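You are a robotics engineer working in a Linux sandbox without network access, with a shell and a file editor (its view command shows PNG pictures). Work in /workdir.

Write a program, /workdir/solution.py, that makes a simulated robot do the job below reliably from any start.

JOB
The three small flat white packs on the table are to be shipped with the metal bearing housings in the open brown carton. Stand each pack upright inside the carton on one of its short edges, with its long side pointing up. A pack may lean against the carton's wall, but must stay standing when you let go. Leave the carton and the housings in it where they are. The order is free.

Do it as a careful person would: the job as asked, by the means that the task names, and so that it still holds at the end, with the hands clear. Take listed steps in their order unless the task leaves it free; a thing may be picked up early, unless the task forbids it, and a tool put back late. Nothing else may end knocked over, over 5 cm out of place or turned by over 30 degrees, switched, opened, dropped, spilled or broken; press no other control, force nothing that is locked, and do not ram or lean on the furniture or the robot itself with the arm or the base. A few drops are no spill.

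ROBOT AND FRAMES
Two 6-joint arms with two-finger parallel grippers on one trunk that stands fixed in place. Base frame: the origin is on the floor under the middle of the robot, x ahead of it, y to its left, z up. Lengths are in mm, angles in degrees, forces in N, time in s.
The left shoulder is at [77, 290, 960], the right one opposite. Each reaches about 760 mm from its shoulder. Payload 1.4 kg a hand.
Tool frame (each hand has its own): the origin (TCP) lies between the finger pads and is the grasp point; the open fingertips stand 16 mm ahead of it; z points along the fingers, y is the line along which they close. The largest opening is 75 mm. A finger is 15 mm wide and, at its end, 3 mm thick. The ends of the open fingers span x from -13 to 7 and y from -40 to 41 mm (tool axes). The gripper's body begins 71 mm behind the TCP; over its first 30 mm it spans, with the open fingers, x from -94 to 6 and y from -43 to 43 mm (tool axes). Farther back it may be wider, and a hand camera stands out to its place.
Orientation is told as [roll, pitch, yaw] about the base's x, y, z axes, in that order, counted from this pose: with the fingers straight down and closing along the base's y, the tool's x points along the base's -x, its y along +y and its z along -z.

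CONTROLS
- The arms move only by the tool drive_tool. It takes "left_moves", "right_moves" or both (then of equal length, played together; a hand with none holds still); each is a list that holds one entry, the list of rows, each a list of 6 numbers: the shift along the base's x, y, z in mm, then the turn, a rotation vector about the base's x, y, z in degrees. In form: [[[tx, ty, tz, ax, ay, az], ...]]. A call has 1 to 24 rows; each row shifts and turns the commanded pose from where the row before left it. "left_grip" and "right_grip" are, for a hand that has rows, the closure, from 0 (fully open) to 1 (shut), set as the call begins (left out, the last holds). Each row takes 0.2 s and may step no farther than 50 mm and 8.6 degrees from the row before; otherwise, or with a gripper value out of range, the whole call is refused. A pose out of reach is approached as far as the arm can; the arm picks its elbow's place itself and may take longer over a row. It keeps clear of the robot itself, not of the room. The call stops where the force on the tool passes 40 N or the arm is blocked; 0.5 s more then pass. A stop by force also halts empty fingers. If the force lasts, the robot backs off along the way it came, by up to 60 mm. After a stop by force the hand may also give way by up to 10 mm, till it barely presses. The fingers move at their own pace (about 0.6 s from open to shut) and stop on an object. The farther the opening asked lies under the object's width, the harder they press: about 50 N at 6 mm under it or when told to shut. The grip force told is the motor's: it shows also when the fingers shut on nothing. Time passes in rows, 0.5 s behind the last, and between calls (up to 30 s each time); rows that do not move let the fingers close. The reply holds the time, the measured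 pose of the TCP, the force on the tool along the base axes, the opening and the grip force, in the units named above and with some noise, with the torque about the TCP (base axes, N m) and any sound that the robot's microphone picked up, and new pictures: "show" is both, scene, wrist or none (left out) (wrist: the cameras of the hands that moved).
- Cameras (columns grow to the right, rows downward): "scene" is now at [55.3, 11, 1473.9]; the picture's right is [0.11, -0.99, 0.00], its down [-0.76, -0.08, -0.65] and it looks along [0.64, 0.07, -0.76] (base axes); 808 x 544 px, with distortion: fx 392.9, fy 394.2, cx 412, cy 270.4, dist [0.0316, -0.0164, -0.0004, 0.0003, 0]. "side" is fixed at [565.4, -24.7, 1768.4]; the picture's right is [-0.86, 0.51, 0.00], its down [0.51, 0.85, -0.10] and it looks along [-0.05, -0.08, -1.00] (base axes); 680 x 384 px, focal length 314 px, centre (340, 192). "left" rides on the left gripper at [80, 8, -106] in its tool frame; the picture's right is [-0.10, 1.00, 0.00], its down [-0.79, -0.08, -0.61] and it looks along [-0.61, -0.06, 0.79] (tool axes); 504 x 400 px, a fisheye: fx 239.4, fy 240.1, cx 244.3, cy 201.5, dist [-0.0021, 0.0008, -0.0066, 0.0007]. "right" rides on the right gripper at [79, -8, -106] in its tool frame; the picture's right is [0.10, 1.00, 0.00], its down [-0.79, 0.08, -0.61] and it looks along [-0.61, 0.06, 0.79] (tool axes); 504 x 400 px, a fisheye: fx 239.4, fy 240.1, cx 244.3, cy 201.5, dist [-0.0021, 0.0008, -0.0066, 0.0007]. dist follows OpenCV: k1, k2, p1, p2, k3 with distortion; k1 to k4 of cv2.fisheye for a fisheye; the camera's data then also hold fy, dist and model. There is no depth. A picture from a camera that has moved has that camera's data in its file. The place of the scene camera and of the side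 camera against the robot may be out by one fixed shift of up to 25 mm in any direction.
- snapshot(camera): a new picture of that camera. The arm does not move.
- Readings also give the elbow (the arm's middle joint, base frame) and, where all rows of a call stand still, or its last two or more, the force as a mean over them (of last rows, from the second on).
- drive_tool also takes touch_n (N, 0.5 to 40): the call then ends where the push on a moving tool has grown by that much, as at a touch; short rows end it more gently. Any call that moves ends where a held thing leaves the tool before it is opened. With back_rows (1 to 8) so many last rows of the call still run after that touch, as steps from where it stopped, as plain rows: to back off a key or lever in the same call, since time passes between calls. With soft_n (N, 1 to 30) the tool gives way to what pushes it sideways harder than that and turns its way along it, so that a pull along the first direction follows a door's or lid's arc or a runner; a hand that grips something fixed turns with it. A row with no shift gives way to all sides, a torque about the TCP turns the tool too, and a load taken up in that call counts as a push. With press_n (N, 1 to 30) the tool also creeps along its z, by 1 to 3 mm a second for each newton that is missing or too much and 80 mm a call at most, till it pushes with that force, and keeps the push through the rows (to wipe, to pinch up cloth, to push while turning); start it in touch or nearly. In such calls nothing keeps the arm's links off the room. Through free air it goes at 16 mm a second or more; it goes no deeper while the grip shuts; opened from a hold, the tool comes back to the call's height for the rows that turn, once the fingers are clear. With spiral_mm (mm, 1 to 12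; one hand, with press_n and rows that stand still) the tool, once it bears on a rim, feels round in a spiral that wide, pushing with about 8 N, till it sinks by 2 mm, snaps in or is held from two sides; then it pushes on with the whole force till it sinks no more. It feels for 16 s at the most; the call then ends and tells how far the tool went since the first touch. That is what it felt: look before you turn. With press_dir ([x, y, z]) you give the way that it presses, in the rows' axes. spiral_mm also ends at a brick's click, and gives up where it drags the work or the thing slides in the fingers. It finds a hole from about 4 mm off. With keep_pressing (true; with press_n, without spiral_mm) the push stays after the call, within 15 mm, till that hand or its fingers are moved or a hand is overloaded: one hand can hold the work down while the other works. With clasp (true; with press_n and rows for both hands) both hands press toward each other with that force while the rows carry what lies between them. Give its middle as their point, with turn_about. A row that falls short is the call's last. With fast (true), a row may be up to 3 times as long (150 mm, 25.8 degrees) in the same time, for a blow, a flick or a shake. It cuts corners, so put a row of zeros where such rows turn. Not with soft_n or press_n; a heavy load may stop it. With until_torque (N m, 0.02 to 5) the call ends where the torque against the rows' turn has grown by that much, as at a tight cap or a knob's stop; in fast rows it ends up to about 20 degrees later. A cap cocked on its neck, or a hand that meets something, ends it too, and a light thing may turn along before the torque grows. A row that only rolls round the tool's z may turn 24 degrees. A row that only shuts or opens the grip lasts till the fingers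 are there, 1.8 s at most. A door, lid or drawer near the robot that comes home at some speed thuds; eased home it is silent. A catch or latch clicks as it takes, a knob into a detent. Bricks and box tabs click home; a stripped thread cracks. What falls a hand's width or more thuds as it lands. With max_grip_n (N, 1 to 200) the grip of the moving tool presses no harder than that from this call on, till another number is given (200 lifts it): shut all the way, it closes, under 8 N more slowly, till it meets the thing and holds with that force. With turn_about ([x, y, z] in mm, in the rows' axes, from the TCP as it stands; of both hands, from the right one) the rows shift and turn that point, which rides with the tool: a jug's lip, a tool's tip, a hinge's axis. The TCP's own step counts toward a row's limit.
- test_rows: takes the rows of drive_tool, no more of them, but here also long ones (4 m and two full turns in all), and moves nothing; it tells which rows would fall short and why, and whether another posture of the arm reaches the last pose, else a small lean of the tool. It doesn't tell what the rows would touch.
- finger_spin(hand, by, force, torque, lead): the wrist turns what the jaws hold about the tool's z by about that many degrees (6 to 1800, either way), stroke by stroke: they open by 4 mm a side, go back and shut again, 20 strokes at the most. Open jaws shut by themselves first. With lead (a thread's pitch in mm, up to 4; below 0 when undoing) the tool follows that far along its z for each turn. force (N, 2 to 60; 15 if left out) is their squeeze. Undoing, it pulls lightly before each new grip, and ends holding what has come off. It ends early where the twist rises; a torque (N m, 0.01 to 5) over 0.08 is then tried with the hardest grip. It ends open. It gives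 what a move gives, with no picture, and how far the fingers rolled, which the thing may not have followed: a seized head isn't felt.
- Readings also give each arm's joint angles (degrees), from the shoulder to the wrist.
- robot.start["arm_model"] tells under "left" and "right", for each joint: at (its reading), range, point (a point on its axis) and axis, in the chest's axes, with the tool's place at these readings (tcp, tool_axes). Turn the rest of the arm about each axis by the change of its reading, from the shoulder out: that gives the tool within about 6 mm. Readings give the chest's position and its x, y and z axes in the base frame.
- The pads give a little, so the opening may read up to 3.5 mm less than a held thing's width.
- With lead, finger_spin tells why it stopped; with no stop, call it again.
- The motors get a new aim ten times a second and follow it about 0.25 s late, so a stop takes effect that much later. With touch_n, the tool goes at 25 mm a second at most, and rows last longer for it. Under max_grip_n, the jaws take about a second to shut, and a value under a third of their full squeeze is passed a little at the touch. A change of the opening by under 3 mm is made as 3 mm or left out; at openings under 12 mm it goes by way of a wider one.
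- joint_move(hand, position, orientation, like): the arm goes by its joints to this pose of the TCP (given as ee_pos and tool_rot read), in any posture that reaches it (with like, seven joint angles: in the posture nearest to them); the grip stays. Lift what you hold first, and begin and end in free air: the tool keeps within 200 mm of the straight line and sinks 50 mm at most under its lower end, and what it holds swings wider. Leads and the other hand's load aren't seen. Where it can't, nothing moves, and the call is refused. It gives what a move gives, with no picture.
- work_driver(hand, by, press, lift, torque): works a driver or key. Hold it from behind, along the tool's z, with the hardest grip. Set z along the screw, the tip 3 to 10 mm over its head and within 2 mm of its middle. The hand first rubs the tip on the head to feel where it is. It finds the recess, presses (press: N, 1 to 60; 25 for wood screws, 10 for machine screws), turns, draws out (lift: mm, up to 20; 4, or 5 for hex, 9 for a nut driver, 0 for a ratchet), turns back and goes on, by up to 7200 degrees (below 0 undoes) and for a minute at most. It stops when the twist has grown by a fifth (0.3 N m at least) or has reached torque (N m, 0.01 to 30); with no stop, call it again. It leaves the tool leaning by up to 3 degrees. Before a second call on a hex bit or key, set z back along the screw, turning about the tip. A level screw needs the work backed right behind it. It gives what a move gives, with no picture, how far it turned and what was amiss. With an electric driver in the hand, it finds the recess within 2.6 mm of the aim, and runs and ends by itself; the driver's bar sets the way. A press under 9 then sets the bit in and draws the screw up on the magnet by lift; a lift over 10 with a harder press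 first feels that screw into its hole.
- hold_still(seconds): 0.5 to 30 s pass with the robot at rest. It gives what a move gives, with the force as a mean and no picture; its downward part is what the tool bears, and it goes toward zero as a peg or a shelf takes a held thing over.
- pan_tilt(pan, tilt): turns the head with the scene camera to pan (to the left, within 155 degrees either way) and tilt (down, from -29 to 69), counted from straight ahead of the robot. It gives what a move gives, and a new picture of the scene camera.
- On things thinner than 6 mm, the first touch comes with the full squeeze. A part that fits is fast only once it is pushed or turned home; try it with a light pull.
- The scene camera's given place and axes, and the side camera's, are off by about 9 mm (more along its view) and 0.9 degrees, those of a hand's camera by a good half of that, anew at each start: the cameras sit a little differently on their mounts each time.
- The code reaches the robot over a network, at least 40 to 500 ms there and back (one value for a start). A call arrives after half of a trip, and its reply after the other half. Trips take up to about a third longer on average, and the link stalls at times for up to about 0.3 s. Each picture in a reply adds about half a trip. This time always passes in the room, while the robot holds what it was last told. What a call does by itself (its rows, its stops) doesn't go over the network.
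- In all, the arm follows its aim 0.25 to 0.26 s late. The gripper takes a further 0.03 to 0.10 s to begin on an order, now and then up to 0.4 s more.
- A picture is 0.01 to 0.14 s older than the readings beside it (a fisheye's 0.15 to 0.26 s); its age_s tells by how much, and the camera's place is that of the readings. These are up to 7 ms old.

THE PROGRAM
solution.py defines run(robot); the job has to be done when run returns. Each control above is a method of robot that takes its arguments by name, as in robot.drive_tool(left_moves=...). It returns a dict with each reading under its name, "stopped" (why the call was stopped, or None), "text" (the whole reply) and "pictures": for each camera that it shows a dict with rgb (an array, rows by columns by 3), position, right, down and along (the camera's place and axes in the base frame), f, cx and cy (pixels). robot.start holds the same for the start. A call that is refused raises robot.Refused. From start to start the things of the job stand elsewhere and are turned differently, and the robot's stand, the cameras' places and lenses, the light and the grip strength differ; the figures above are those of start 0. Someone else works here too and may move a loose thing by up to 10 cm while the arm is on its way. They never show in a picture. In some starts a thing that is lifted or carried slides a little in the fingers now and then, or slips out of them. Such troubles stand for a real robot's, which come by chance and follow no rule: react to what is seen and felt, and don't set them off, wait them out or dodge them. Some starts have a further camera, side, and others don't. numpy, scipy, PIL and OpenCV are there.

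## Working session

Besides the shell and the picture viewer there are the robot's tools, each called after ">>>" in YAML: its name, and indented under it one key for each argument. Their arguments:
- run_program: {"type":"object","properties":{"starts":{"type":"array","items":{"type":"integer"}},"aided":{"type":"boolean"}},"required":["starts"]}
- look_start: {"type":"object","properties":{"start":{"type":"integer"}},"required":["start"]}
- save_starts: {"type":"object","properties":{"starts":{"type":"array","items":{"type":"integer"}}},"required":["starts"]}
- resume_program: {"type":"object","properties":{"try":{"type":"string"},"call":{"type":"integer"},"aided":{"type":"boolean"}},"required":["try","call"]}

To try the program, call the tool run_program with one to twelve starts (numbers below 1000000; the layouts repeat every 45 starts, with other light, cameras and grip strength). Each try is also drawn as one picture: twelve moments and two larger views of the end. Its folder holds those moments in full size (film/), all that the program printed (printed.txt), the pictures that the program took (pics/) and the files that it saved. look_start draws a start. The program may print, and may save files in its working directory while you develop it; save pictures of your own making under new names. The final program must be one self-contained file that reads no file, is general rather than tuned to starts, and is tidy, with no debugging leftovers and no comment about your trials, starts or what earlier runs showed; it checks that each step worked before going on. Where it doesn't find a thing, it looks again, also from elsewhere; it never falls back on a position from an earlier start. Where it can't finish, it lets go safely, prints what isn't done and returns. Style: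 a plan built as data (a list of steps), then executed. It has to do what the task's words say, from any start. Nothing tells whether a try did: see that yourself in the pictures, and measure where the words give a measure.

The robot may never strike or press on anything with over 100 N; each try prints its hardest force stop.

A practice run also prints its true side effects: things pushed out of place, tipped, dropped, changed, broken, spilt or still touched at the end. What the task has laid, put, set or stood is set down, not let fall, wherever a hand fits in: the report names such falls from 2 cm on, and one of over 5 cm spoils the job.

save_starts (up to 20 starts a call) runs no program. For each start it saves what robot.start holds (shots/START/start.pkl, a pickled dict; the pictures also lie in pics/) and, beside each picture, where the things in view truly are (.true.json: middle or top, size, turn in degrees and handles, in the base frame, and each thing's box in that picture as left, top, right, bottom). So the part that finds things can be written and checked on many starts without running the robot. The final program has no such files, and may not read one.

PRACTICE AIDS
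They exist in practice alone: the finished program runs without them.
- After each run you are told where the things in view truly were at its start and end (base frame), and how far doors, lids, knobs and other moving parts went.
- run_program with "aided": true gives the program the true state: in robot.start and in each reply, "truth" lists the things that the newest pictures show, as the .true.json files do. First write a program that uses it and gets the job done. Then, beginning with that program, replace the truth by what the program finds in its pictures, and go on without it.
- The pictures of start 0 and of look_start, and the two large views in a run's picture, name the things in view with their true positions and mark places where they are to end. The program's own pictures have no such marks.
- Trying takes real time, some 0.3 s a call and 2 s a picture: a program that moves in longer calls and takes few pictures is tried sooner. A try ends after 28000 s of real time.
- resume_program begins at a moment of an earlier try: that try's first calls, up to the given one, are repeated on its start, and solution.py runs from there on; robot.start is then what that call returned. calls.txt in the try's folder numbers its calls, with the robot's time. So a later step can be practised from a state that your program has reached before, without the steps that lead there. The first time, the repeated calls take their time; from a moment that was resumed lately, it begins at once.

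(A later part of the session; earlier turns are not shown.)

```bash
cd /workdir && cat lib/a_* lib/b_* lib/c_* lib/d_*
```

```text
import collections
import contextlib
import copy
import functools
import itertools
import math
import types

import cv2
import numpy as np
from scipy.spatial.transform import Rotation

# ----------------------------------------------------------------------------- the things (mm)

TABLE = 750.0                            # height of the table top
TABLE_WIDTH = 700.0
PACK = np.array([70.0, 50.0, 16.0])      # a white card on top of a clear blister
CARTON = np.array([224.0, 144.0, 112.0])
RIM = TABLE + CARTON[2]
FLOOR = TABLE + 3.0                      # the carton's floor
WALL = 3.0
HOUSINGS, HOUSING = 6, np.array([50.0, 40.0, 20.0])
PRESS_BACK, PRESS_UP = 475.0, 130.0      # the press overhangs the table so far from its front edge, and so high
CABLE_OUT, CABLE_UP = 90.0, 230.0        # a cable stands out so far from the press, from this height on
BOSS = (13.0, 30.0)                      # radius of a housing's boss, and its height over the table
PLATE = 11.0                             # height of a housing's base plate over the table

# ----------------------------------------------------------------------------- poses (4 x 4)

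X, Y, Z = np.eye(3)


def unit(v):
    return v / np.maximum(np.linalg.norm(v, axis=-1, keepdims=True), 1e-9)


def shift(v):
    v = np.asarray(v, float)
    pose = np.tile(np.eye(4), v.shape[:-1] + (1, 1))
    pose[..., :3, 3] = v
    return pose


def turn(axis, degrees=1.0):
    v = np.radians(np.asarray(degrees, float))[..., None] * np.asarray(axis, float)
    angle = np.linalg.norm(v, axis=-1)[..., None, None]
    cross = np.zeros(v.shape[:-1] + (4, 4))
    cross[..., [2, 0, 1], [1, 2, 0]], cross[..., [1, 2, 0], [2, 0, 1]] = v, -v
    return np.eye(4) + np.sinc(angle / np.pi) * cross + np.sinc(angle / 2 / np.pi) ** 2 / 2 * cross @ cross


def vector(x, y, z):
    return np.stack(np.broadcast_arrays(x, y, z), -1)


def place(pose):
    return pose[..., :3, 3]


def distance(a, b):
    return np.linalg.norm(place(a) - place(b), axis=-1)


def heading(pose):
    return math.degrees(math.atan2(pose[1, 0], pose[0, 0]))


def carry(pose, points):
    return np.asarray(points, float) @ np.swapaxes(pose[..., :3, :3], -1, -2) + pose[..., None, :3, 3]


def put(tool, part, target):
    """The tool, shifted so that a part that it carries lies at the target."""
    return shift(place(target) - place(tool @ part)) @ tool


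def step_between(a, b):
    """Shift and rotation vector, in the base's axes, that lead from pose a to pose b."""
    return np.r_[place(b) - place(a), np.degrees(Rotation.from_matrix(b[:3, :3] @ a[:3, :3].T).as_rotvec())]


def stepped(pose, step):
    out = turn(step[3:]) @ pose
    out[:3, 3] = place(pose) + step[:3]
    return out


def with_slope(function, x, among=None):
    """A function's value at x and its derivatives there."""
    value = function(x)
    slope = np.zeros((len(value), len(x)))
    for i in range(len(x)) if among is None else among:
        slope[:, i] = (function(x + 0.02 * (np.arange(len(x)) == i)) - value) / 0.02
    return value, slope


def on_table(x, y, yaw, height=0.0):
    return shift(vector(x, y, TABLE + height)) @ turn(Z, yaw)


inv = np.linalg.inv
DOWN = turn(Y, 180)

# ----------------------------------------------------------------------------- the arms' reach

SIDE = {"left": 1.0, "right": -1.0}
OTHER = {"left": "right", "right": "left"}
UPPER_ARM, FOREARM, FOREARM_BEND = 264.0, math.hypot(245.0, 60.0), math.degrees(math.atan2(60.0, 245.0))
WRIST = np.array([-44.0, 0.0, -166.3])   # in the tool's frame
LIMITS = np.array([[-148, -88, 29, -88, 2, -118], [173, 118, 175, 88, 178, 118]])


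def shoulder(hand):
    return np.array([60.0, 300.0 * SIDE[hand], 960.0])


def joints(hand, pose):
    """The six joint angles for tool poses; for a pose that is too far, those of the stretched arm."""
    x, z = pose[..., :3, 0], pose[..., :3, 2]
    wrist = place(pose @ shift(WRIST)) - shoulder(hand)
    swing = np.arctan2(wrist[..., 1], wrist[..., 0])
    c, s = np.cos(swing), np.sin(swing)
    lean = np.arcsin(np.clip(z[..., 1] * c - z[..., 0] * s, -1, 1))
    pitch = np.arctan2(z[..., 0] * c + z[..., 1] * s, -z[..., 2])
    x_out, x_side = x[..., 0] * c + x[..., 1] * s, x[..., 1] * c - x[..., 0] * s
    roll = np.arctan2((x_out * np.sin(pitch) - x[..., 2] * np.cos(pitch)) * np.sin(lean) - x_side * np.cos(lean),
                      -x_out * np.cos(pitch) - x[..., 2] * np.sin(pitch))
    out = np.hypot(wrist[..., 0], wrist[..., 1]) - 20.0 - 74.0 * np.sin(pitch)
    up = wrist[..., 2] + 74.0 * np.cos(pitch)
    span = np.hypot(out, up)
    bend = np.arccos(np.clip((span ** 2 - UPPER_ARM ** 2 - FOREARM ** 2) / (2 * UPPER_ARM * FOREARM), -1, 1))
    q2 = np.degrees(np.arctan2(out, up) - np.arctan2(FOREARM * np.sin(bend), UPPER_ARM + FOREARM * np.cos(bend)))
    q3 = np.degrees(bend) + FOREARM_BEND
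    swing, lean, pitch, roll = np.degrees([swing, lean, pitch, roll])
    side = SIDE[hand]
    return np.stack([-side * swing, q2, q3, 180.0 - pitch - q2 - q3, 90 + side * lean, side * roll], -1)


def bearing(hand, pose):
    """The direction in which a place lies from the shoulder."""
    way = place(pose) - shoulder(hand)
    return np.degrees(np.arctan2(way[..., 1], way[..., 0]))


def tool_pose(hand, q):
    """The tool's pose for joint angles."""
    q1, q2, q3, q4, q5, q6 = np.moveaxis(np.asarray(q, float), -1, 0)
    side = SIDE[hand]
    return (shift(shoulder(hand)) @ turn(Z, -side * q1) @ shift(20 * X) @ turn(Y, q2) @ shift(UPPER_ARM * Z)
            @ turn(Y, q3) @ shift([-60, 0, 245]) @ turn(Y, q4) @ shift(74 * Z) @ turn(X, side * (90 - q5))
            @ turn(Z, -side * q6) @ shift(-WRIST))


# ----------------------------------------------------------------------------- pictures

EDGE_NOISE = 1.5                         # pixels; neighbouring dots of an edge err together


class View:
    """A picture with its lens and the pose that its camera reports."""

    def __init__(self, picture):
        self.rgb = picture["rgb"].astype(np.float32)
        u, _, vt = np.linalg.svd(np.column_stack([picture["right"], picture["down"], picture["along"]]))
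        self.pose = shift(picture["position"])
        self.pose[:3, :3] = u @ vt
        self.focal = np.array([picture["f"], picture.get("fy", picture["f"])], float)
        self.centre = np.array([picture["cx"], picture["cy"]], float)
        self.dist = np.array(picture.get("dist", np.zeros(5)), float)
        self.fisheye = picture.get("model") == "fisheye"
        self.clear = np.ones(self.rgb.shape[:2], np.uint8)
        if self.fisheye:
            rows, columns = np.indices(self.clear.shape)
            self.clear[np.hypot(columns - self.centre[0], rows - self.centre[1]) > 1.03 * self.focal[0]] = 0
        self.clear[:2], self.clear[-2:], self.clear[:, :2], self.clear[:, -2:] = 0, 0, 0, 0
        soft = cv2.GaussianBlur(self.rgb, (0, 0), 0.7)
        self.white = soft.min(2)
        brown = 25 * (np.log(soft[..., 0] + 8) - 1.3 * np.log(soft[..., 2] + 8))
        self.brown = np.minimum(brown, np.percentile(brown[self.clear > 0], 25) + (18 if self.fisheye else 40),
                                dtype=np.float32)
        self.yellow = np.log(soft[..., :2] + 8).mean(2) - np.log(soft[..., 2] + 8)
        self.card_layers = (self.white ** 3 / 255 ** 2, self.white)
        self.carton_layers = (self.brown, 0.25 * soft[..., 0] - soft[..., 2])

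    def pixels(self, points):
        """Where points given in the camera's own frame show in the picture."""
        k, flat, depth = self.dist, points[..., :2], points[..., 2:]
        if self.fisheye:
            r = np.linalg.norm(flat, axis=-1, keepdims=True) + 1e-9
            t = np.arctan2(r, depth)
            return flat / r * t * np.polyval([k[3], k[2], k[1], k[0], 1], t * t) * self.focal + self.centre
        x, y = np.moveaxis(np.clip(flat / np.maximum(depth, 1.0), -2, 2), -1, 0)
        r2 = x * x + y * y
        gain = np.polyval([k[4], k[1], k[0], 1], r2)
        return np.stack([x * gain + 2 * k[2] * x * y + k[3] * (r2 + 2 * x * x),
                         y * gain + 2 * k[3] * x * y + k[2] * (r2 + 2 * y * y)], -1) * self.focal + self.centre

    def project(self, points):
        return self.pixels((np.asarray(points, float) - place(self.pose)) @ self.pose[:3, :3])

    def rays(self, pixels):
        """Unit directions, in the base's axes, in which pixels look."""
        want = (np.asarray(pixels, float) - self.centre) / self.focal
        m = want.copy()
        for _ in range(6):
            r = np.linalg.norm(m, axis=-1, keepdims=True) + 1e-9
            v = np.concatenate([m * np.sin(r) / r, np.cos(r)] if self.fisheye else [m, np.ones_like(r)], -1)
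            m += want - (self.pixels(100 * v) - self.centre) / self.focal
        return unit(v) @ self.pose[:3, :3].T

    def on_level(self, pixels, height):
        v = self.rays(pixels)
        return place(self.pose) + v * ((height - self.pose[2, 3]) / np.minimum(v[..., 2:], -1e-3))

    def hide(self, points, margin=4):
        """Takes what a convex body covers out of the usable part of the picture."""
        ahead = points[unit(points - place(self.pose)) @ self.pose[:3, 2] > 0.3]
        if len(ahead):
            hull = cv2.convexHull(np.round(self.project(ahead)).astype(np.int32))
            cv2.fillConvexPoly(self.clear, hull, 0)
            cv2.polylines(self.clear, [hull], True, 0, 2 * margin + 1)


def sample(image, pixels, how=cv2.INTER_LINEAR):
    flat = np.asarray(pixels, np.float32).reshape(-1, 2)
    padded = np.resize(flat, (len(flat) // 1000 + 1, 1000, 2))
    values = cv2.remap(image, padded[..., 0], padded[..., 1], how, borderMode=cv2.BORDER_CONSTANT)
    return values.ravel()[:len(flat)].reshape(np.shape(pixels)[:-1])


def dotted(lines, spacing, inset=2.0):
    """Points along lines, each with the line's direction and the way out of the body that it bounds."""
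    dots = []
    for a, b, outward in lines:
        length = np.linalg.norm(b - a)
        dots += [(a + (b - a) * s / length, (b - a) / length, outward)
                 for s in np.linspace(inset, length - inset, max(2, int(length / spacing)))]
    return np.moveaxis(np.array(dots), 1, 0)


def card_edges(spacing, flipped):
    half, top = PACK / 2, PACK[2] / 2 * (-Z if flipped else Z)
    return dotted([(top + s * half * a - half * b, top + s * half * a + half * b, s * a)
                   for a, b in ((X, Y), (Y, X)) for s in (1, -1)], spacing)


def box_outline(half, eye, spacing):
    """The edges that bound a box about the origin as it is seen from the eye."""
    lines = []
    for (a, b, c), s, t in itertools.product(((X, Y, Z), (Y, Z, X), (Z, X, Y)), (1, -1), (1, -1)):
        sees_a, sees_b = s * eye @ a > half @ a, t * eye @ b > half @ b
        if sees_a != sees_b:
            middle = half * (s * a + t * b)
            lines.append((middle - half * c, middle + half * c, t * b if sees_a else s * a))
    return dotted(lines, spacing)


def edge_pixels(view, poses, edges):
    """For poses in the camera's frame: where a body's edge dots show, and the ways along and out of the edges."""
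    points, along, outward = edges
    at = view.pixels(carry(poses, points))
    tangent = unit(view.pixels(carry(poses, points + along)) - at)
    normal = tangent[..., ::-1] * [1, -1]
    return at, tangent, normal * np.sign(((view.pixels(carry(poses, points + outward)) - at) * normal).sum(-1))[..., None]


def edge_contrast(view, poses, edges, width=1.5):
    """How clearly, from -1 to 1, a light body at each of the poses stands out along its edges."""
    at, _, normal = edge_pixels(view, inv(view.pose) @ poses, edges)
    light = np.log(view.white + 10)
    fall = sample(light, at - width * normal) - sample(light, at + width * normal)
    return (np.tanh(4 * fall) * sample(view.clear, at, cv2.INTER_NEAREST)).mean(-1)


Fit = collections.namedtuple("Fit", "pose miss share")


def fit_edges(view, layers, edges, guess, doubt, reaches):
    """Moves a body's pose, in the camera's frame, till its edges lie where the picture falls off outward.

    The first of `layers` picks the edge and the second places it. `doubt` is the covariance of the
    step from `guess` to the true pose. The result holds the pose, a function that weighs any pose
    against the edges found, and the share of the outline that fits."""
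    points = edges[0]
    dots, firmness, step = np.arange(len(points)), inv(doubt), np.zeros(6)
    for far in reaches:
        at, tangent, normal = edge_pixels(view, stepped(guess, step), edges)
        offsets = np.arange(-far - 1, far + 1.01, 0.5)
        line = at[:, None] + offsets[:, None] * normal[:, None]
        profiles = [sum(sample(layer, line + k * tangent[:, None]) for k in (-1, 0, 1)) / 3 for layer in layers]
        merit, fall = [profile[:, :-2] - profile[:, 2:] for profile in profiles]
        usable = sample(view.clear, line, cv2.INTER_NEAREST) > 0
        i = (merit * usable[:, :-2] * usable[:, 2:])[:, 1:-1].argmax(1) + 1
        for way in (1, 1, 1, -1, -1):
            i = np.clip(i + way * (fall[dots, i + way] > fall[dots, i]), 1, fall.shape[1] - 2)
        before, peak, after = fall[dots, i - 1], fall[dots, i], fall[dots, i + 1]
        found = offsets[i + 1] + np.clip((before - after) / np.minimum(before - 2 * peak + after, -1e-3), -2, 2) / 4
        visible = usable[:, len(offsets) // 2]
        good = visible & usable[dots, i] & usable[dots, i + 2] & (peak > 2.0)

        def miss(pose):
            return ((view.pixels(carry(pose, points)) - at) * normal).sum(1) - found

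        for _ in range(4):
            r, slope = with_slope(lambda s: miss(stepped(guess, s)), step)
            weight = good / (1 + (r / max(0.6, far / 5)) ** 2) / EDGE_NOISE ** 2
            step = step - np.linalg.solve(slope.T * weight @ slope + firmness, slope.T * weight @ r + firmness @ step)
    pose = stepped(guess, step)
    fits = good & (abs(miss(pose)) < 1.3)
    return Fit(pose, lambda pose: miss(pose) * fits / EDGE_NOISE, fits.sum() / max(visible.sum(), 0.3 * len(dots)))


# ----------------------------------------------------------------------------- finding the things


def finger_points(opening, side):
    """Corners of one finger in the tool's frame."""
    corners = [(7, 0, 16), (7, 3, 16), (-8, 0, 16), (-8, 3, 16), (7, 0, -64), (7, 25, -47), (7, 25, -64),
               (-62, 0, -36), (-93, 0, -47), (-93, 25, -47), (-93, 25, -64), (-93, 0, -64)]
    return (np.array(corners, float) + opening / 2 * Y) * [1, side, 1]


def filled(points, steps=5):
    """The points with further ones between them, so that a lens bends their hull."""
    share = np.linspace(0, 1, steps)[:, None, None, None]
    return (points[:, None] * share + points[None] * (1 - share)).reshape(-1, 3)


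def box_corners(half):
    return np.array(list(itertools.product((-1, 1), repeat=3))) * half


def hide_gripper(view, tool, opening):
    for side in (1, -1):
        view.hide(carry(tool, filled(finger_points(opening, side))))
    view.hide(carry(tool, filled(box_corners([50, 55, 35]) + [-44, 0, -81])))


def carton_middle(carton):
    return carton @ shift(CARTON[2] / 2 * Z)


def carton_outline(view, carton, spacing):
    return box_outline(CARTON / 2, place(inv(carton_middle(carton)) @ view.pose), spacing)


def search_carton(view, near, radius, yaws, step=7.0):
    """The pose within `radius` of `near` at which the carton's outline fits the picture best."""
    grid = np.arange(-radius, radius + 1, step)
    moves = np.array([(x, y, 0) for x in grid for y in grid if math.hypot(x, y) <= radius])
    best = (-np.inf, None)
    for yaw in yaws:
        guess = on_table(*near[:2], yaw)
        points, _, outward = carton_outline(view, guess, 14.0)
        at = carry(carton_middle(guess), points)[None] + moves[:, None]
        across = step * outward @ guess[:3, :3].T
        inside, outside = view.project(at - across), view.project(at + across)
        usable = sample(view.clear, inside, cv2.INTER_NEAREST) * sample(view.clear, outside, cv2.INTER_NEAREST)
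        contrast = np.clip(sample(view.brown, inside) - sample(view.brown, outside), -20, 20)
        score = (contrast * usable).sum(1) / np.maximum(usable.sum(1), 0.6 * len(points))
        if score.max() > best[0]:
            best = (score.max(), shift(moves[score.argmax()]) @ guess)
    return best


def find_fingertip(view, behind, tool, opening, side):
    """A fingertip's place in the tool's frame and the pixel at which it shows, or None.

    `behind` is the same view with the fingers out of the way."""
    wedge = (np.array([(7, 0, 16), (7, 2.5, 16), (-8, 0, 16), (-30, 0, -6), (7, 10, -12)]) + opening / 2 * Y)
    wedge[:, 1] *= side
    at = view.project(carry(tool, wedge))
    size, search = 23, 24
    column, row = np.round(at[0]).astype(int) - [size // 2, size // 3]
    shape = np.zeros((8 * size, 8 * size), np.float32)
    cv2.fillConvexPoly(shape, cv2.convexHull(np.round((at - [column, row] + 0.5) * 8).astype(np.int32)), 1.0)
    shape = cv2.GaussianBlur(cv2.resize(shape, (size, size), interpolation=cv2.INTER_AREA), (0, 0), 1.0)
    window = np.s_[row - search:row + search + size, column - search:column + search + size]
    cover = np.clip(3.0 * (behind.white[window] - view.white[window]) / (behind.white[window] + 15), 0, 1)
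    match = cv2.resize(cv2.matchTemplate(cover, shape, cv2.TM_CCOEFF_NORMED), None, fx=5, fy=5,
                       interpolation=cv2.INTER_CUBIC)
    _, quality, _, best = cv2.minMaxLoc(match)
    return (wedge[0], at[0] + (np.array(best) - 2) / 5 - search) if quality > 0.75 else None


def is_flipped(view, pack):
    """Whether a pack lies on its card, with the brass parts in its blister showing."""
    pixels = view.project(carry(pack, vector(*np.mgrid[-28:29:2, -16:17:2].reshape(2, -1), 7)))
    yellow = sample(view.yellow, pixels)
    return np.mean((yellow > np.percentile(yellow, 30) + 0.2) * sample(view.clear, pixels, cv2.INTER_NEAREST)) > 0.05


def find_cards(view):
    """Poses of the packs that lie flat in a picture, the likeliest first."""
    found = []
    for level in range(235, 55, -12):
        bright = ((view.white > level) & (view.clear > 0)).astype(np.uint8)
        for contour in cv2.findContours(bright, cv2.RETR_LIST, cv2.CHAIN_APPROX_NONE)[0]:
            if not 80 < cv2.contourArea(contour) < 40000 or view.rays(contour[::8, 0])[:, 2].max() > -0.15:
                continue
            rim = view.on_level(contour[:, 0], TABLE + PACK[2])[:, :2].astype(np.float32)
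            middle, sides, yaw = cv2.minAreaRect(rim)
            error = max(*abs(np.sort(sides) / PACK[1::-1] - 1), 1 - cv2.contourArea(rim) / max(np.prod(sides), 1))
            if error < 0.24:
                found.append((error, on_table(*middle, yaw + 90 * (sides[0] < sides[1]), PACK[2] / 2)))
    cards = []
    for _, card in sorted(found, key=lambda f: f[0]):
        beneath = put(card, np.eye(4), shift(view.on_level(view.project(place(card) + PACK / 2 * Z), TABLE) + PACK / 2 * Z))
        card = beneath if is_flipped(view, beneath) else card
        if all(distance(card, other) > 35 for other in cards):
            cards.append(card)
    return cards


def blobs(mask, least):
    """The outlines of a mask's patches, the largest first."""
    mask = cv2.morphologyEx(mask.astype(np.uint8), cv2.MORPH_CLOSE, np.ones((5, 5), np.uint8))
    contours = cv2.findContours(mask, cv2.RETR_EXTERNAL, cv2.CHAIN_APPROX_NONE)[0]
    return [c[:, 0] for c in sorted(contours, key=cv2.contourArea, reverse=True) if cv2.contourArea(c) > least]


def within_reach(point):
    return point[0] > 120 and math.hypot(*point[:2]) < 950


def find_carton(view):
    """The carton's pose, from the brown patch that its outline fits best, or None."""
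    red, green, blue = np.moveaxis(cv2.GaussianBlur(view.rgb, (0, 0), 1.2), -1, 0)
    brown = (red > 1.15 * green + 2) & (green > 1.2 * blue + 1) & (red < 3 * green)
    middles = [view.on_level(cv2.minAreaRect(blob)[0], TABLE + CARTON[2] / 2) for blob in blobs(brown, 200)]
    found = [search_carton(view, middle, 84, np.arange(0, 180, 6)) for middle in middles[:4] if within_reach(middle)]
    score, carton = max(found, key=lambda f: f[0], default=(0, None))
    return carton if score > 5 else None


def find_rolls(view):
    """Places and radii of the yellow rolls of tape."""
    red, green, blue = np.moveaxis(view.rgb, -1, 0)
    yellow = (np.minimum(red, green) - blue > 35) & (green > 2 * blue) & (red < 1.5 * green) & (view.clear > 0)
    circles = [cv2.minAreaRect(view.on_level(blob, TABLE + 30)[:, :2].astype(np.float32)) for blob in blobs(yellow, 150)]
    return [(middle, np.clip(min(sides) / 2, 48, 70)) for middle, sides, _ in circles
            if within_reach(middle) and max(sides) > 70]


def find_housings(view, carton):
    """Middles of the housings about their common one, which is the carton's; none unless all of them show."""
    half = (CARTON[:2] / 2 - WALL).astype(int)
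    points = vector(*np.mgrid[-half[0]:half[0] + 1, -half[1]:half[1] + 1], PLATE)
    light = np.log(sample(cv2.GaussianBlur(view.rgb.mean(2), (0, 0), 0.7), view.project(carry(carton, points))) + 5)
    shown = shows(view, view.pose, carton, carry(carton, points.reshape(-1, 3))).reshape(light.shape)
    x, y = abs(np.mgrid[-30:31, -25:26]) - HOUSING[:2, None, None] / 2
    inner, outer = [((low < np.maximum(x, y)) & (np.maximum(x, y) <= high)) * 1.0 for low, high in ((-5, -1), (0, 4))]

    def ring_sum(image, ring):
        return cv2.filter2D(image * 1.0, -1, ring, borderType=cv2.BORDER_CONSTANT) / ring.sum()

    seen = [ring_sum(shown, ring) for ring in (inner, outer)]
    score = ring_sum(light * shown, inner) / (seen[0] + 1e-6) - ring_sum(light * shown, outer) / (seen[1] + 1e-6)
    score *= np.minimum(*seen) > 0.7
    peaks = (score > 0.3) & (score >= cv2.dilate(score, np.ones((71, 61), np.uint8)))
    middles = points[peaks][:, :2]
    return middles - middles.mean(0) if len(middles) == HOUSINGS else []


def shows(view, cameras, carton, points):
    """Which points show from each camera pose: clear of the gripper, and not behind the carton's walls."""
    pixels = view.pixels(carry(inv(cameras), points))
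    points, eye = carry(inv(carton), points), place(inv(carton) @ cameras)[..., None, :]
    at_rim = points + (eye - points) * (CARTON[2] - points[:, 2:]) / (eye[..., 2:] - points[:, 2:])
    inside = [(abs(p[..., :2]) < CARTON[:2] / 2 - WALL + 0.5).all(-1) for p in (points, at_rim)]
    return (sample(view.clear, pixels, cv2.INTER_NEAREST) > 0) & (inside[0] == inside[1])


class Table:
    """The table top, found by the three straight edges that run round the things on it."""

    def __init__(self, view, things):
        _, self.front, self.width = max((self.edges(view, things, yaw) for yaw in range(-60, 61)), key=lambda fit: fit[0])

    @staticmethod
    def edges(view, things, yaw):
        """For a table at this heading: how well its edges show, the middle of its front edge, and its width."""
        frame, xs, ys = on_table(0, 0, yaw), np.arange(205, 860, 3), np.arange(-750, 751, 3)
        pixels = view.project(carry(frame, vector(xs[:, None], ys, 0)))
        low, high = np.percentile(carry(inv(frame), things), (0, 100), axis=0)
        top = np.log(np.stack([sample(layer, pixels) for layer in np.moveaxis(view.rgb, -1, 0)], -1) + 10)
        clear = cv2.erode(sample(view.clear, pixels, cv2.INTER_NEAREST), np.ones((7, 7), np.uint8))
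        change = np.gradient(cv2.blur(top, (2, 15)), axis=1)
        sides = np.tanh(15 * (abs(change[..., 1]) + 3 * abs(change[..., 1] - change[..., 2]))) * clear
        sides = 3 / 430 * sides[(xs > low[0] - 30) & (xs < low[0] + 400)].sum(0)
        right, left = ys[:, None], ys
        pairs = (sides[:, None] + sides) * (abs(left - right - TABLE_WIDTH) < 35) * (right < low[1] + 35) * (left > high[1] - 35)
        right, left = ys[list(np.unravel_index(pairs.argmax(), pairs.shape))]
        rise = np.tanh(12 * np.gradient(cv2.blur(top[..., 1], (15, 2)), axis=0)) * clear
        between = (ys >= right) & (ys <= left)
        rise = np.maximum(rise @ between, 0) / np.maximum(clear @ (1.0 * between), 100) * (xs < low[0] + 50)
        front = xs[rise >= 0.6 * rise.max()][-1]
        return pairs.max() + rise.max(), frame @ shift([front, (left + right) / 2, 0]), left - right

    def margin(self, poses):
        """How far places lie within the table's edge."""
        ahead, aside, _ = np.moveaxis(place(inv(self.front) @ poses), -1, 0)
        return np.minimum(ahead, self.width / 2 - abs(aside) - 5)

# ----------------------------------------------------------------------------- what is known, and how well

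WOBBLE = np.array([1.5, 1.5, 1.5, 0.3, 0.3, 0.3])
MID_POSTURE = np.array([25.0, 35.0, 70.0, 40.0, 90.0, 0.0])


class Belief:
    """A Kalman filter over the errors of both arms and their cameras and the places of things on the table."""

    def __init__(self):
        self.mean, self.cover, self.slots = np.zeros(0), np.zeros((0, 0)), {}

    def start(self, name, value, spread):
        if name not in self.slots:
            self.slots[name] = len(self.mean) + np.arange(len(spread))
            self.mean, self.cover = np.pad(self.mean, (0, len(spread))), np.pad(self.cover, (0, len(spread)))
        self.fade(name, 0.0, spread)
        self.mean[self.slots[name]] = value

    def fade(self, name, keep, spread):
        i = self.slots[name]
        self.mean[i] *= keep
        self.cover[i] *= keep
        self.cover[:, i] *= keep
        self.cover[i, i] += (1 - keep ** 2) * np.square(spread)

    def loosen(self, name, spread):
        self.cover[self.slots[name], self.slots[name]] += np.square(spread)

    def of(self, name, state=None):
        return (self.mean if state is None else state)[self.slots[name]]

    def among(self, names):
        return np.concatenate([self.slots[name] for name in names])

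    def doubt(self, pose_of, names):
        """A pose that follows from the state, with its covariance."""
        pose = pose_of(self.mean)
        slope = with_slope(lambda state: step_between(pose, pose_of(state)), self.mean, self.among(names))[1]
        return pose, slope @ self.cover @ slope.T

    def observe(self, miss, names, limit=np.inf):
        """Takes in residuals of unit noise, unless they would strain the state by more than `limit`."""
        state, firmness = self.mean, inv(self.cover)
        for _ in range(3):
            r, slope = with_slope(miss, state, self.among(names))
            cover = inv(firmness + slope.T @ slope)
            state = state - cover @ (slope.T @ r + firmness @ (state - self.mean))
        if (state - self.mean) @ firmness @ (state - self.mean) > limit:
            return False
        self.mean, self.cover = state, (cover + cover.T) / 2
        return True
```

```bash
cd /workdir && cat lib/e_* lib/f_* lib/g_room.py
```

```text
# ----------------------------------------------------------------------------- the arms and the head

STICTION = np.array([0.24, 0.5, 0.36, 0.34, 0.36, 0.3])   # degrees by which a joint stays behind its command
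LEAST_ELBOW = 25.0                       # the elbow's reading is kept above this, well short of the stretched arm


class Trouble(Exception):
    """A step did not go as it should."""


def row_share(step):
    """How many full rows a step takes."""
    return max(np.linalg.norm(step[:3]) / 48, np.linalg.norm(step[3:]) / 8.3)


class Arm:
    """Moves one hand. Poses are true ones, save for `read` and `aim`, which are in the motors' terms."""

    def __init__(self, robot, hand, belief):
        self.robot, self.hand, self.belief = robot, hand, belief
        self.take(robot.start)
        self.aim = self.read
        self.held = None                 # the held pack's pose in the tool's frame
        self.flipped = False             # whether the pack in work lay card down
        self.loose = False               # whether the held pack has to be laid down and gripped anew
        self.lost = None                 # where a pack was last known to be, if it is unclear how it lies
        self.squeeze = 200.0             # the hardest that the fingers may press
        self.way_out = []                # poses that lead back into free air
        self.setbacks = []               # tool poses at which a step has failed
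        self.oriented = self.knows_tips = False
        self.view = View(robot.start["pictures"][hand])
        self.lens = inv(self.read) @ self.view.pose
        self.errors = [(hand, name) for name in ("offsets", "gains", "wobble", "mount")]
        for name, spread in zip(self.errors, ([2.5] * 6, [0.015] * 6, WOBBLE, [4, 4, 8, 0.5, 0.5, 0.5])):
            belief.start(name, 0.0, spread)

    def take(self, reply):
        self.read = shift(reply[self.hand + "_ee_pos"])
        self.read[:3, :3] = Rotation.from_euler("xyz", reply[self.hand + "_tool_rot"], degrees=True).as_matrix()
        self.read = self.read @ DOWN
        self.opening = reply[self.hand + "_gripper_width"]
        self.force = np.array(reply[self.hand + "_contact_force"])
        self.reply = reply

    def fail(self, how, pose=None):
        """Notes the pose as one to keep away from, and ends the step."""
        self.setbacks.append(self.tool() if pose is None else pose)
        raise Trouble(f"the {self.hand} hand {how}")

    def angles(self, pose):
        return joints(self.hand, pose)

    def joint_errors(self, q, state=None):
        offsets, gains = (self.belief.of(name, state) for name in self.errors[:2])
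        return offsets + gains * (q - MID_POSTURE)

    def reach(self, poses):
        """By how many degrees the joints stay within their limits."""
        q = self.angles(poses)
        q = q - self.joint_errors(q) * (q[..., 2:3] > FOREARM_BEND + 1)
        return np.minimum(q - LIMITS[0], LIMITS[1] - q).min(-1)

    def tool(self, state=None):
        """Where the tool truly is."""
        q = self.angles(self.read)
        told, true = tool_pose(self.hand, [q, q + self.joint_errors(q, state)])
        return stepped(true @ inv(told) @ self.read, self.belief.of(self.errors[2], state))

    def mount(self, state=None):
        """The camera's pose in the tool's frame."""
        return self.lens @ stepped(np.eye(4), self.belief.of(self.errors[3], state))

    def camera(self, state=None):
        return self.tool(state) @ self.mount(state)

    def angles_for(self, pose):
        """The joints' readings at which the tool is truly at a pose."""
        q = self.angles(stepped(pose, -self.belief.of(self.errors[2])))
        q = q - self.joint_errors(q - self.joint_errors(q))
        return q + max(LEAST_ELBOW - q[2], 0) * np.array([0, -0.49, 1, -0.51, 0, 0])

    def rows_to(self, aim, pace):
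        """Rows from the commanded pose to another. A nearly stretched arm strays unless its elbow turns slowly."""
        step, shares = step_between(self.aim, aim), np.linspace(0, 1, 41)
        elbow = self.angles(np.array([stepped(self.aim, share * step) for share in shares]))[:, 2]
        haste = abs(np.diff(elbow)) / np.maximum((elbow[1:] - LEAST_ELBOW) / 4, 1.5)
        spent = np.r_[0, np.cumsum(np.maximum(haste, row_share(step) / pace / 40) + 1e-9)]
        ends = np.interp(np.linspace(0, spent[-1], math.ceil(spent[-1]) + 1), spent, shares)
        return np.outer(np.diff(ends), step).tolist()

    def drive(self, aims, pace=1.0, rest=1, grip=None):
        """Leads the commanded pose through `aims`."""
        rows = []
        for aim in aims:
            rows += self.rows_to(aim, pace)
            self.aim = aim
        rows += [[0.0] * 6] * rest
        options = {"max_grip_n": self.squeeze} | ({} if grip is None else {self.hand + "_grip": grip})
        for i in range(0, len(rows), 24):
            before = self.read
            try:
                reply = self.robot.drive_tool(**{self.hand + "_moves": [rows[i:i + 24]]}, **options)
            except self.robot.Refused as refusal:
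                self.anchor()
                self.fail(f"was refused a move: {refusal}")
            self.take(reply)
            self.belief.fade(self.errors[2], math.exp(-row_share(step_between(before, self.read)) / 5), WOBBLE)
            cut_short = reply["stopped"] or "out of reach" in reply["text"]
            slipped = self.held is not None and ("left the tool" in reply["text"] or not self.grips(self.held))
            if cut_short or slipped:
                self.anchor()
            if slipped:
                self.held, self.lost = None, place(self.tool() @ self.held)
                raise Trouble("the pack slipped out of the fingers")
            if reply["stopped"]:
                self.fail(f"was stopped: {reply['stopped']}")
            if cut_short:
                return

    def grips(self, held):
        """Whether the fingers stand as wide as a pack that has this pose in the tool's frame."""
        return abs(self.opening - abs(held[1, :3]) @ PACK) < 5

    def anchor(self):
        """Sets the commanded pose to the present one."""
        self.aim = self.read
        position, orientation, like = (self.reply[self.hand + key] for key in ("_ee_pos", "_tool_rot", "_joint angles"))
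        with contextlib.suppress(self.robot.Refused):
            self.take(self.robot.joint_move(hand=self.hand, position=position, orientation=orientation, like=like))

    def glide(self, *poses, pace=0.5):
        """Goes straight through the poses, with each joint's command leading it by what it sticks."""
        q = self.angles(self.read)
        lead, aims = self.angles(self.aim) - q, []
        for goal in map(self.angles_for, poses):
            way = np.sign(goal - q) * (abs(goal - q) > 0.04)
            lead = np.where(way == 0, lead, way * np.clip(way * lead, STICTION, 3 * STICTION))
            aims.append(tool_pose(self.hand, goal + lead))
            q = goal
        self.drive(aims, pace)

    def swing(self, *poses):
        """Goes through the poses with all joints turning evenly in between."""
        aims, last, pace = [], self.aim, 1.0 if self.held is None else 0.7
        for goal in map(self.angles_for, poses):
            start = self.angles(last)
            way = tool_pose(self.hand, np.linspace(start, goal + STICTION * np.sign(goal - start), 120))
            for pose, following in zip(way[:-1], way[1:]):
                if row_share(step_between(last, following)) > 0.98 * pace:
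                    aims.append(pose)
                    last = pose
            last = way[-1]
            aims += [last, last]
        self.drive(aims, rest=0)

    def settle(self, pose, within=1.3, tries=3):
        """Corrects the tool's pose, and tells how far off it stays."""
        for _ in range(tries):
            step = step_between(self.tool(), pose)
            if max(np.linalg.norm(step[:3]), np.linalg.norm(step[3:])) < within:
                break
            self.glide(stepped(self.tool(), 0.85 * step))
        return distance(self.tool(), pose)

    def open_to(self, opening):
        self.held, self.squeeze = None, 200.0
        if abs(opening - self.opening) > 2:
            self.drive([], rest=4, grip=1 - opening / 75)

    def look(self):
        self.view = View(self.robot.snapshot(camera=self.hand)["pictures"][self.hand])
        self.view.pose = self.camera()
        hide_gripper(self.view, self.tool(), self.opening)
        return self.view


class Head:
    """The scene camera, with the error of its given pose."""

    def __init__(self, robot, belief):
        self.robot, self.belief, self.errors, self.held = robot, belief, ["head"], None
        belief.start("head", 0.0, [15.0] * 3 + [0.8] * 3)
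        self.told = View(robot.start["pictures"]["scene"]).pose

    def camera(self, state=None):
        return stepped(self.told, self.belief.of("head", state))

    def look(self, pan=None, tilt=None):
        reply = self.robot.snapshot(camera="scene") if pan is None else self.robot.pan_tilt(pan=pan, tilt=tilt)
        view = View(reply["pictures"]["scene"])
        self.told = view.pose
        view.pose = self.camera()
        return view

# ----------------------------------------------------------------------------- measuring with a hand's camera


def carton_pose(belief, state=None):
    return on_table(*belief.of("carton", state))


def pack_pose(belief, state=None):
    return on_table(*belief.of("pack", state), PACK[2] / 2)


def measure(arm, view, name, body_of, layers, edges, starts, least):
    """Fits a body's edges from each start, and takes the best fit into the belief if it is good enough."""
    def seen(state):
        return inv(arm.camera(state)) @ body_of(state)

    names = arm.errors + [name]
    doubt = arm.belief.doubt(seen, names)[1] + np.diag(np.square([0.5] * 3 + [0.1] * 3))
    fit = max((fit_edges(view, layers, edges, inv(view.pose) @ start, doubt, reaches) for start, reaches in starts),
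              key=lambda fit: fit.share)
    taken = fit.share >= least and arm.belief.observe(lambda state: fit.miss(seen(state)), names, 100)
    view.pose = arm.camera()
    return fit.share if taken else 0.0


def search(score_of, *grids):
    """The best values on a grid, refined about the best few of its points, and their score."""
    def mesh(ranges):
        return np.array(np.meshgrid(*ranges)).reshape(len(grids), -1)

    values, steps = mesh(grids), mesh([(grid[1] - grid[0]) * np.arange(-1, 2) for grid in grids])
    for share in (0.5, 0.3, 0.2):
        values = (values[:, np.argsort(-score_of(*values))[:6], None] + share * steps[:, None]).reshape(len(grids), -1)
    scores = score_of(*values)
    return values[:, scores.argmax()], scores.max()


def see_carton(arm, view, radius=0.0):
    """Measures the carton's outline, after a search of the given radius for it."""
    if arm.held is not None:
        view.hide(carry(arm.tool() @ arm.held, box_corners(PACK / 2)))
    carton = carton_pose(arm.belief)
    starts = [(carton_middle(carton), (6, 4, 3))]
    if radius:
        yaws = heading(carton) + np.linspace(-1, 1, 9) * radius / 4
        carton = search_carton(view, place(carton), radius, yaws)[1]
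        starts = [(carton_middle(carton), reaches) for reaches in ((14, 10, 6, 4, 3), (7, 7, 5, 4, 3))]
    return measure(arm, view, "carton", lambda state: carton_middle(carton_pose(arm.belief, state)),
                   view.carton_layers, carton_outline(view, carton, 5.0), starts, 0.7 if radius else 0.6)


def see_fingertips(arm):
    """Learns where the camera sits against the fingertips, from a picture with them shut and one with them open."""
    arm.open_to(15)
    behind = arm.look()
    arm.open_to(75)
    view = arm.look()
    found = [find_fingertip(view, behind, arm.tool(), arm.opening, side) for side in (1, -1)]
    if any(tip is None for tip in found):
        return False
    tips, pixels = map(np.array, zip(*found))
    return arm.belief.observe(lambda state: (view.pixels(carry(inv(arm.mount(state)), tips)) - pixels).ravel() / 0.8,
                              arm.errors[3:], 25)


def see_pack(arm, view, radius):
    """Measures the pack that is being worked on; it may have moved by up to `radius`, and be partly hidden."""
    def score_of(x, y, yaw):
        return edge_contrast(view, pack @ shift(vector(x, y, 0)) @ turn(Z, yaw), card_edges(8.0, arm.flipped), 4.0)

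    def fit(least):
        return measure(arm, view, "pack", lambda state: pack_pose(belief, state), view.card_layers,
                       card_edges(3.0, arm.flipped), [(pack_pose(belief), (7, 5, 3, 3))], least)

    belief = arm.belief
    pack = pack_pose(belief)
    belief.loosen("pack", [0.7, 0.7, 0.7])
    followed = radius < PACK[1] / 2
    if followed and fit(0.8):
        return True
    cards = [card for card in find_cards(view) if distance(card, pack) < radius]
    card = min(cards, key=lambda card: distance(card, pack), default=pack)
    arm.flipped = arm.flipped if followed else is_flipped(view, card)
    if not cards:
        grid = np.arange(-1, 1.01, 1 / 12) * min(radius, 48)
        (x, y, yaw), score = search(score_of, grid, grid, range(-12, 13, 4))
        card = pack @ shift([x, y, 0]) @ turn(Z, yaw) if score > 0.45 else pack
    yaw = heading(pack) + (heading(card) - heading(pack) + 90) % 180 - 90
    if distance(card, pack) > 5 or abs(yaw - heading(pack)) > 6:
        belief.start("pack", [*place(card)[:2], yaw], [20, 20, 10])
    return fit(0.45 if followed else 0.55) > 0


PAD = shift(10 * Z)                      # where the pads pinch the pack, in the tool's frame
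PINCH = np.array([-23.0, 0.0, 3.0])      # and in the pack's own frame, in which x runs on to its foot
HEEL, TOE = shift([35, 0, -8]), shift([35, 0, 8])


def held_at(swing, slide=(0, 0, 0)):
    """A held pack's pose in the tool's frame, with its foot swung that far off the tool's z, away from the camera."""
    return PAD @ turn(Y, -90 - swing) @ shift(slide - PINCH)


def swing_of(held):
    return math.degrees(math.atan2(-held[0, 0], held[2, 0]))


def swung(held, degrees):
    """A held pack's pose in the tool's frame after it has turned between the pads, toward the camera."""
    return PAD @ turn(Y, degrees) @ inv(PAD) @ held


def brass_match(view, packs):
    """How well, from -1 to 1, the picture's yellow matches the two brass parts in a pack's blister."""
    x, y = np.mgrid[-31:32:2, -12:13:4].reshape(2, -1)
    want = np.clip(1.15 - np.hypot((abs(x) - 13.5) / 10, y / 7.8), 0, 0.3)
    seen = sample(view.yellow, view.project(carry(packs, vector(x, y, -2))))
    seen = np.tanh((seen - np.percentile(seen, 25, axis=-1, keepdims=True)) / 0.35)
    return unit(seen - seen.mean(-1, keepdims=True)) @ unit(want - want.mean())


def blister_match(view, packs):
    """How clearly, from 0 to 1, the long edges of a pack's blister show, be they lighter or darker on either side."""
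    rim = np.array([(34, 24, 0), (-34, 24, 0), (-34, -24, 0), (34, -24, 0)])
    lines = np.concatenate([np.linspace(rim, np.roll(rim, 1, 0), 12, axis=1)[:, 1:-1] + z * Z for z in (-8, 7)])
    at = view.project(carry(packs, lines.reshape(-1, 3))).reshape(-1, 16, 5, 2)
    across = unit(at[:, :, -1:] - at[:, :, :1])[..., ::-1] * [1.7, -1.7]
    light = np.log(cv2.GaussianBlur(view.rgb[..., 2], (0, 0), 1.0) + 12)
    fall = np.tanh(8 * (sample(light, at - across) - sample(light, at + across)))
    return abs((fall * sample(view.clear, at, cv2.INTER_NEAREST)).mean(-1)) @ np.tile((3, 3, 2, 2), 4) / 40


def see_held(arm, view):
    """The pose in the tool's frame of a pack that hangs in the camera's sight, or None."""
    def score_of(swing, along, aside, across):
        packs = arm.tool() @ held_at(swing, vector(along, aside, across))
        surprise = ((swing - swing_of(arm.held)) / 150) ** 2 + ((along - 2) / 30) ** 2 + ((across + 1) / 16) ** 2
        card = edge_contrast(view, packs, card_edges(5.0, arm.flipped))
        return (card + 0.8 if arm.flipped else card / 4 + brass_match(view, packs) + blister_match(view, packs)) - surprise

    (swing, *slide), score = search(score_of, range(-46, 25, 3), range(-9, 21, 2), (-3, 0, 3), (-3, -1, 1))
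    return held_at(swing, slide) if score > 1.2 else None


UPRIGHT = 13.0                           # the farthest that an upright pack's top is off the wall


def wall_frame(carton, wall, along):
    """A place at the inner foot of one of the four walls; x points into the carton."""
    depth = np.where(wall % 2, CARTON[1], CARTON[0]) / 2 - WALL
    return carton @ turn(Z, 90 * wall) @ shift(vector(-depth, along, FLOOR - TABLE))


def standing_pose(carton, slot, out=4.0):
    """A pack on its short edge, with its top that far off a wall. Its foot is in the narrow gap along the wall."""
    foot = np.minimum(out, 4.0)
    lean = np.degrees(np.arcsin((out - foot) / PACK[0]))
    return wall_frame(carton, slot.wall, slot.along) @ shift(vector(foot + PACK[2], 0, 0)) @ turn(Y, 90 + lean) @ inv(TOE)


def see_standing(view, carton, slot):
    """If a pack stands upright at a slot: the wall, how far along it and its top how far off it."""
    def score_of(aside, out, twist):
        packs = standing_pose(carton, slot, out) @ turn(X, twist) @ shift(vector(0, aside, 0))
        return edge_contrast(view, packs, edges)

    edges = box_outline(PACK / 2, place(inv(standing_pose(carton, slot, 12)) @ view.pose), 3.0)
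    edges = edges[:, edges[0, :, 0] < -10]
    (aside, out, _), score = search(score_of, range(-26, 27, 2), range(-6, 45, 2), (-6, 0, 6))
    return (slot.wall, slot.along + aside, out) if score > 0.8 and out <= UPRIGHT else None


def as_standing(carton, pack):
    """If a pack stands along a wall, upright or leaning on it: that wall, how far along it and its top how far off."""
    poses = inv(wall_frame(carton, np.arange(4), 0)) @ pack
    wall = (poses[:, 0, 3] - 30 * abs(poses[:, 0, 2])).argmin()
    middle, up = place(poses[wall]), poses[wall, :3, 0] * np.sign(poses[wall, 2, 0])
    if -0.34 < up[0] < 0.2 and abs(up[1]) < 0.2 and middle[0] < 32 and middle[2] < PACK[0] / 2 + PLATE + 4:
        return wall, middle[1], middle[0] + up[0] * PACK[0] / 2 - PACK[2] / 2
    return None


# ----------------------------------------------------------------------------- room for the hand

Block = collections.namedtuple("Block", "pose half rounding shell", defaults=(0.0, 0.0))


@functools.lru_cache
def hand_spheres(opening):
    """Centres and radii of spheres that cover the edges of the fingers, the gripper, its camera and the wrist."""
    corners = finger_points(opening, 1)
    edges = {(0, 4): 17, (1, 5): 14, (2, 7): 6, (3, 9): 9, (7, 8): 3, (9, 10): 2, (5, 9): 7, (6, 10): 7, (1, 3): 2}
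    finger = np.concatenate([np.linspace(corners[a], corners[b], count) for (a, b), count in edges.items()])
    parts = [(finger, 0), (finger * [1, -1, 1], 0), (np.linspace((-94, -43, -64), (-94, 43, -64), 5), 0),
             (np.array(list(itertools.product((-94, -44, 6), (-43, 0, 43), (-76, -101)))), 0),
             (np.linspace((-44, 0, -100), (-44, 0, -170), 4), 35), (np.linspace((0, 0, -116), (70, 0, -116), 5), 12),
             (np.array([(84, -6, -115), (84, 6, -115)]), 16), (np.array([(-44, 0, -205), (-44, 0, -240)]), 42)]
    return np.concatenate([p for p, _ in parts]), np.concatenate([np.full(len(p), float(r)) for p, r in parts])


def gap(poses, points, block):
    """Distance from a block of points that ride on the poses. A block may be rounded, or a shell with no top."""
    x, y, z = np.moveaxis(abs(carry(inv(block.pose) @ poses, points)) - block.half, -1, 0)
    flat = np.hypot(np.maximum(x, 0), np.maximum(y, 0)) + np.minimum(np.maximum(x, y), 0) - block.rounding
    if block.shell:
        flat = abs(flat + block.shell / 2) - block.shell / 2
    return np.hypot(np.maximum(flat, 0), np.maximum(z, 0)) + np.minimum(np.maximum(flat, z), 0)


def room(tools, opening, blocks):
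    """The least distance to the blocks from the hand and from the motor ahead of the wrist, for each tool pose."""
    centres, radii = hand_spheres(round(opening))
    motors = shift(carry(tools, [WRIST])[..., 0, :] + 60 * np.cross(tools[..., :3, 2], Y))
    return np.min([np.minimum((gap(tools, centres, block) - radii).min(-1), gap(motors, [0 * X], block)[..., 0] - 40)
                   for block in blocks], axis=0)


PACK_POINTS = np.array(list(itertools.product(np.linspace(-1, 1, 7), (-1, 0, 1), (-1, 1)))) * PACK / 2


def pack_room(packs, blocks):
    return np.min([gap(packs, PACK_POINTS, block).min(-1) for block in blocks], axis=0)


def pack_block(pack):
    return Block(pack, PACK / 2)


def carton_block(carton, shell=0.0):
    return Block(carton_middle(carton), CARTON / 2, 0.0, shell)


def housing_blocks(carton, housings):
    bosses = [Block(carton @ shift([x, y, 0]), BOSS[1] * Z, BOSS[0]) for x, y in housings]
    return bosses + [Block(carton, CARTON / 2 * (X + Y) + PLATE * Z)]


def press_blocks(face):
    """The press's body, its cable, and the space under it in which its legs stand."""
    half = np.array([400, 1000, 400])
    return [Block(face @ shift([back + 400, 0, up + 400]), half)
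            for back, up in ((0, PRESS_UP), (-CABLE_OUT, CABLE_UP), (35, 0))]


TABLE_BLOCK = Block(shift([0, 0, TABLE / 2]), np.array([2000, 2000, TABLE / 2]))
TRUNK = [Block(shift(800 * Z), np.array([170, 560, 72])), Block(shift(1100 * Z), 400 * Z, 60),
         *(Block(shift(shoulder(hand)), 80 * Z, 75) for hand in SIDE)]


class Choices(types.SimpleNamespace):
    """Candidates for a move: one array for each of its measures."""

    def __getitem__(self, which):
        return Choices(**{name: values[which] for name, values in vars(self).items()})

    def __len__(self):
        return len(next(iter(vars(self).values())))

    def times(self, **ranges):
        """Each candidate with every combination of further measures."""
        which, *grids = np.meshgrid(np.arange(len(self)), *ranges.values(), indexing="ij")
        return Choices(**{**vars(self[which.ravel()]), **{name: grid.ravel() for name, grid in zip(ranges, grids)}})

    def cheapest_of(self, group, count=1):
        """The cheapest few in each group."""
        order = np.lexsort((self.cost, group))
        return self[order[np.arange(len(order)) - np.searchsorted(group[order], group[order]) < count]]

    def in_order(self):
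        return [types.SimpleNamespace(**vars(self[i])) for i in np.argsort(self.cost)]

    def cheapest(self):
        return self[[self.cost.argmin()]].in_order()[0] if len(self) else None


def choices(**ranges):
    return Choices(cost=np.zeros(1)).times(**ranges)
```

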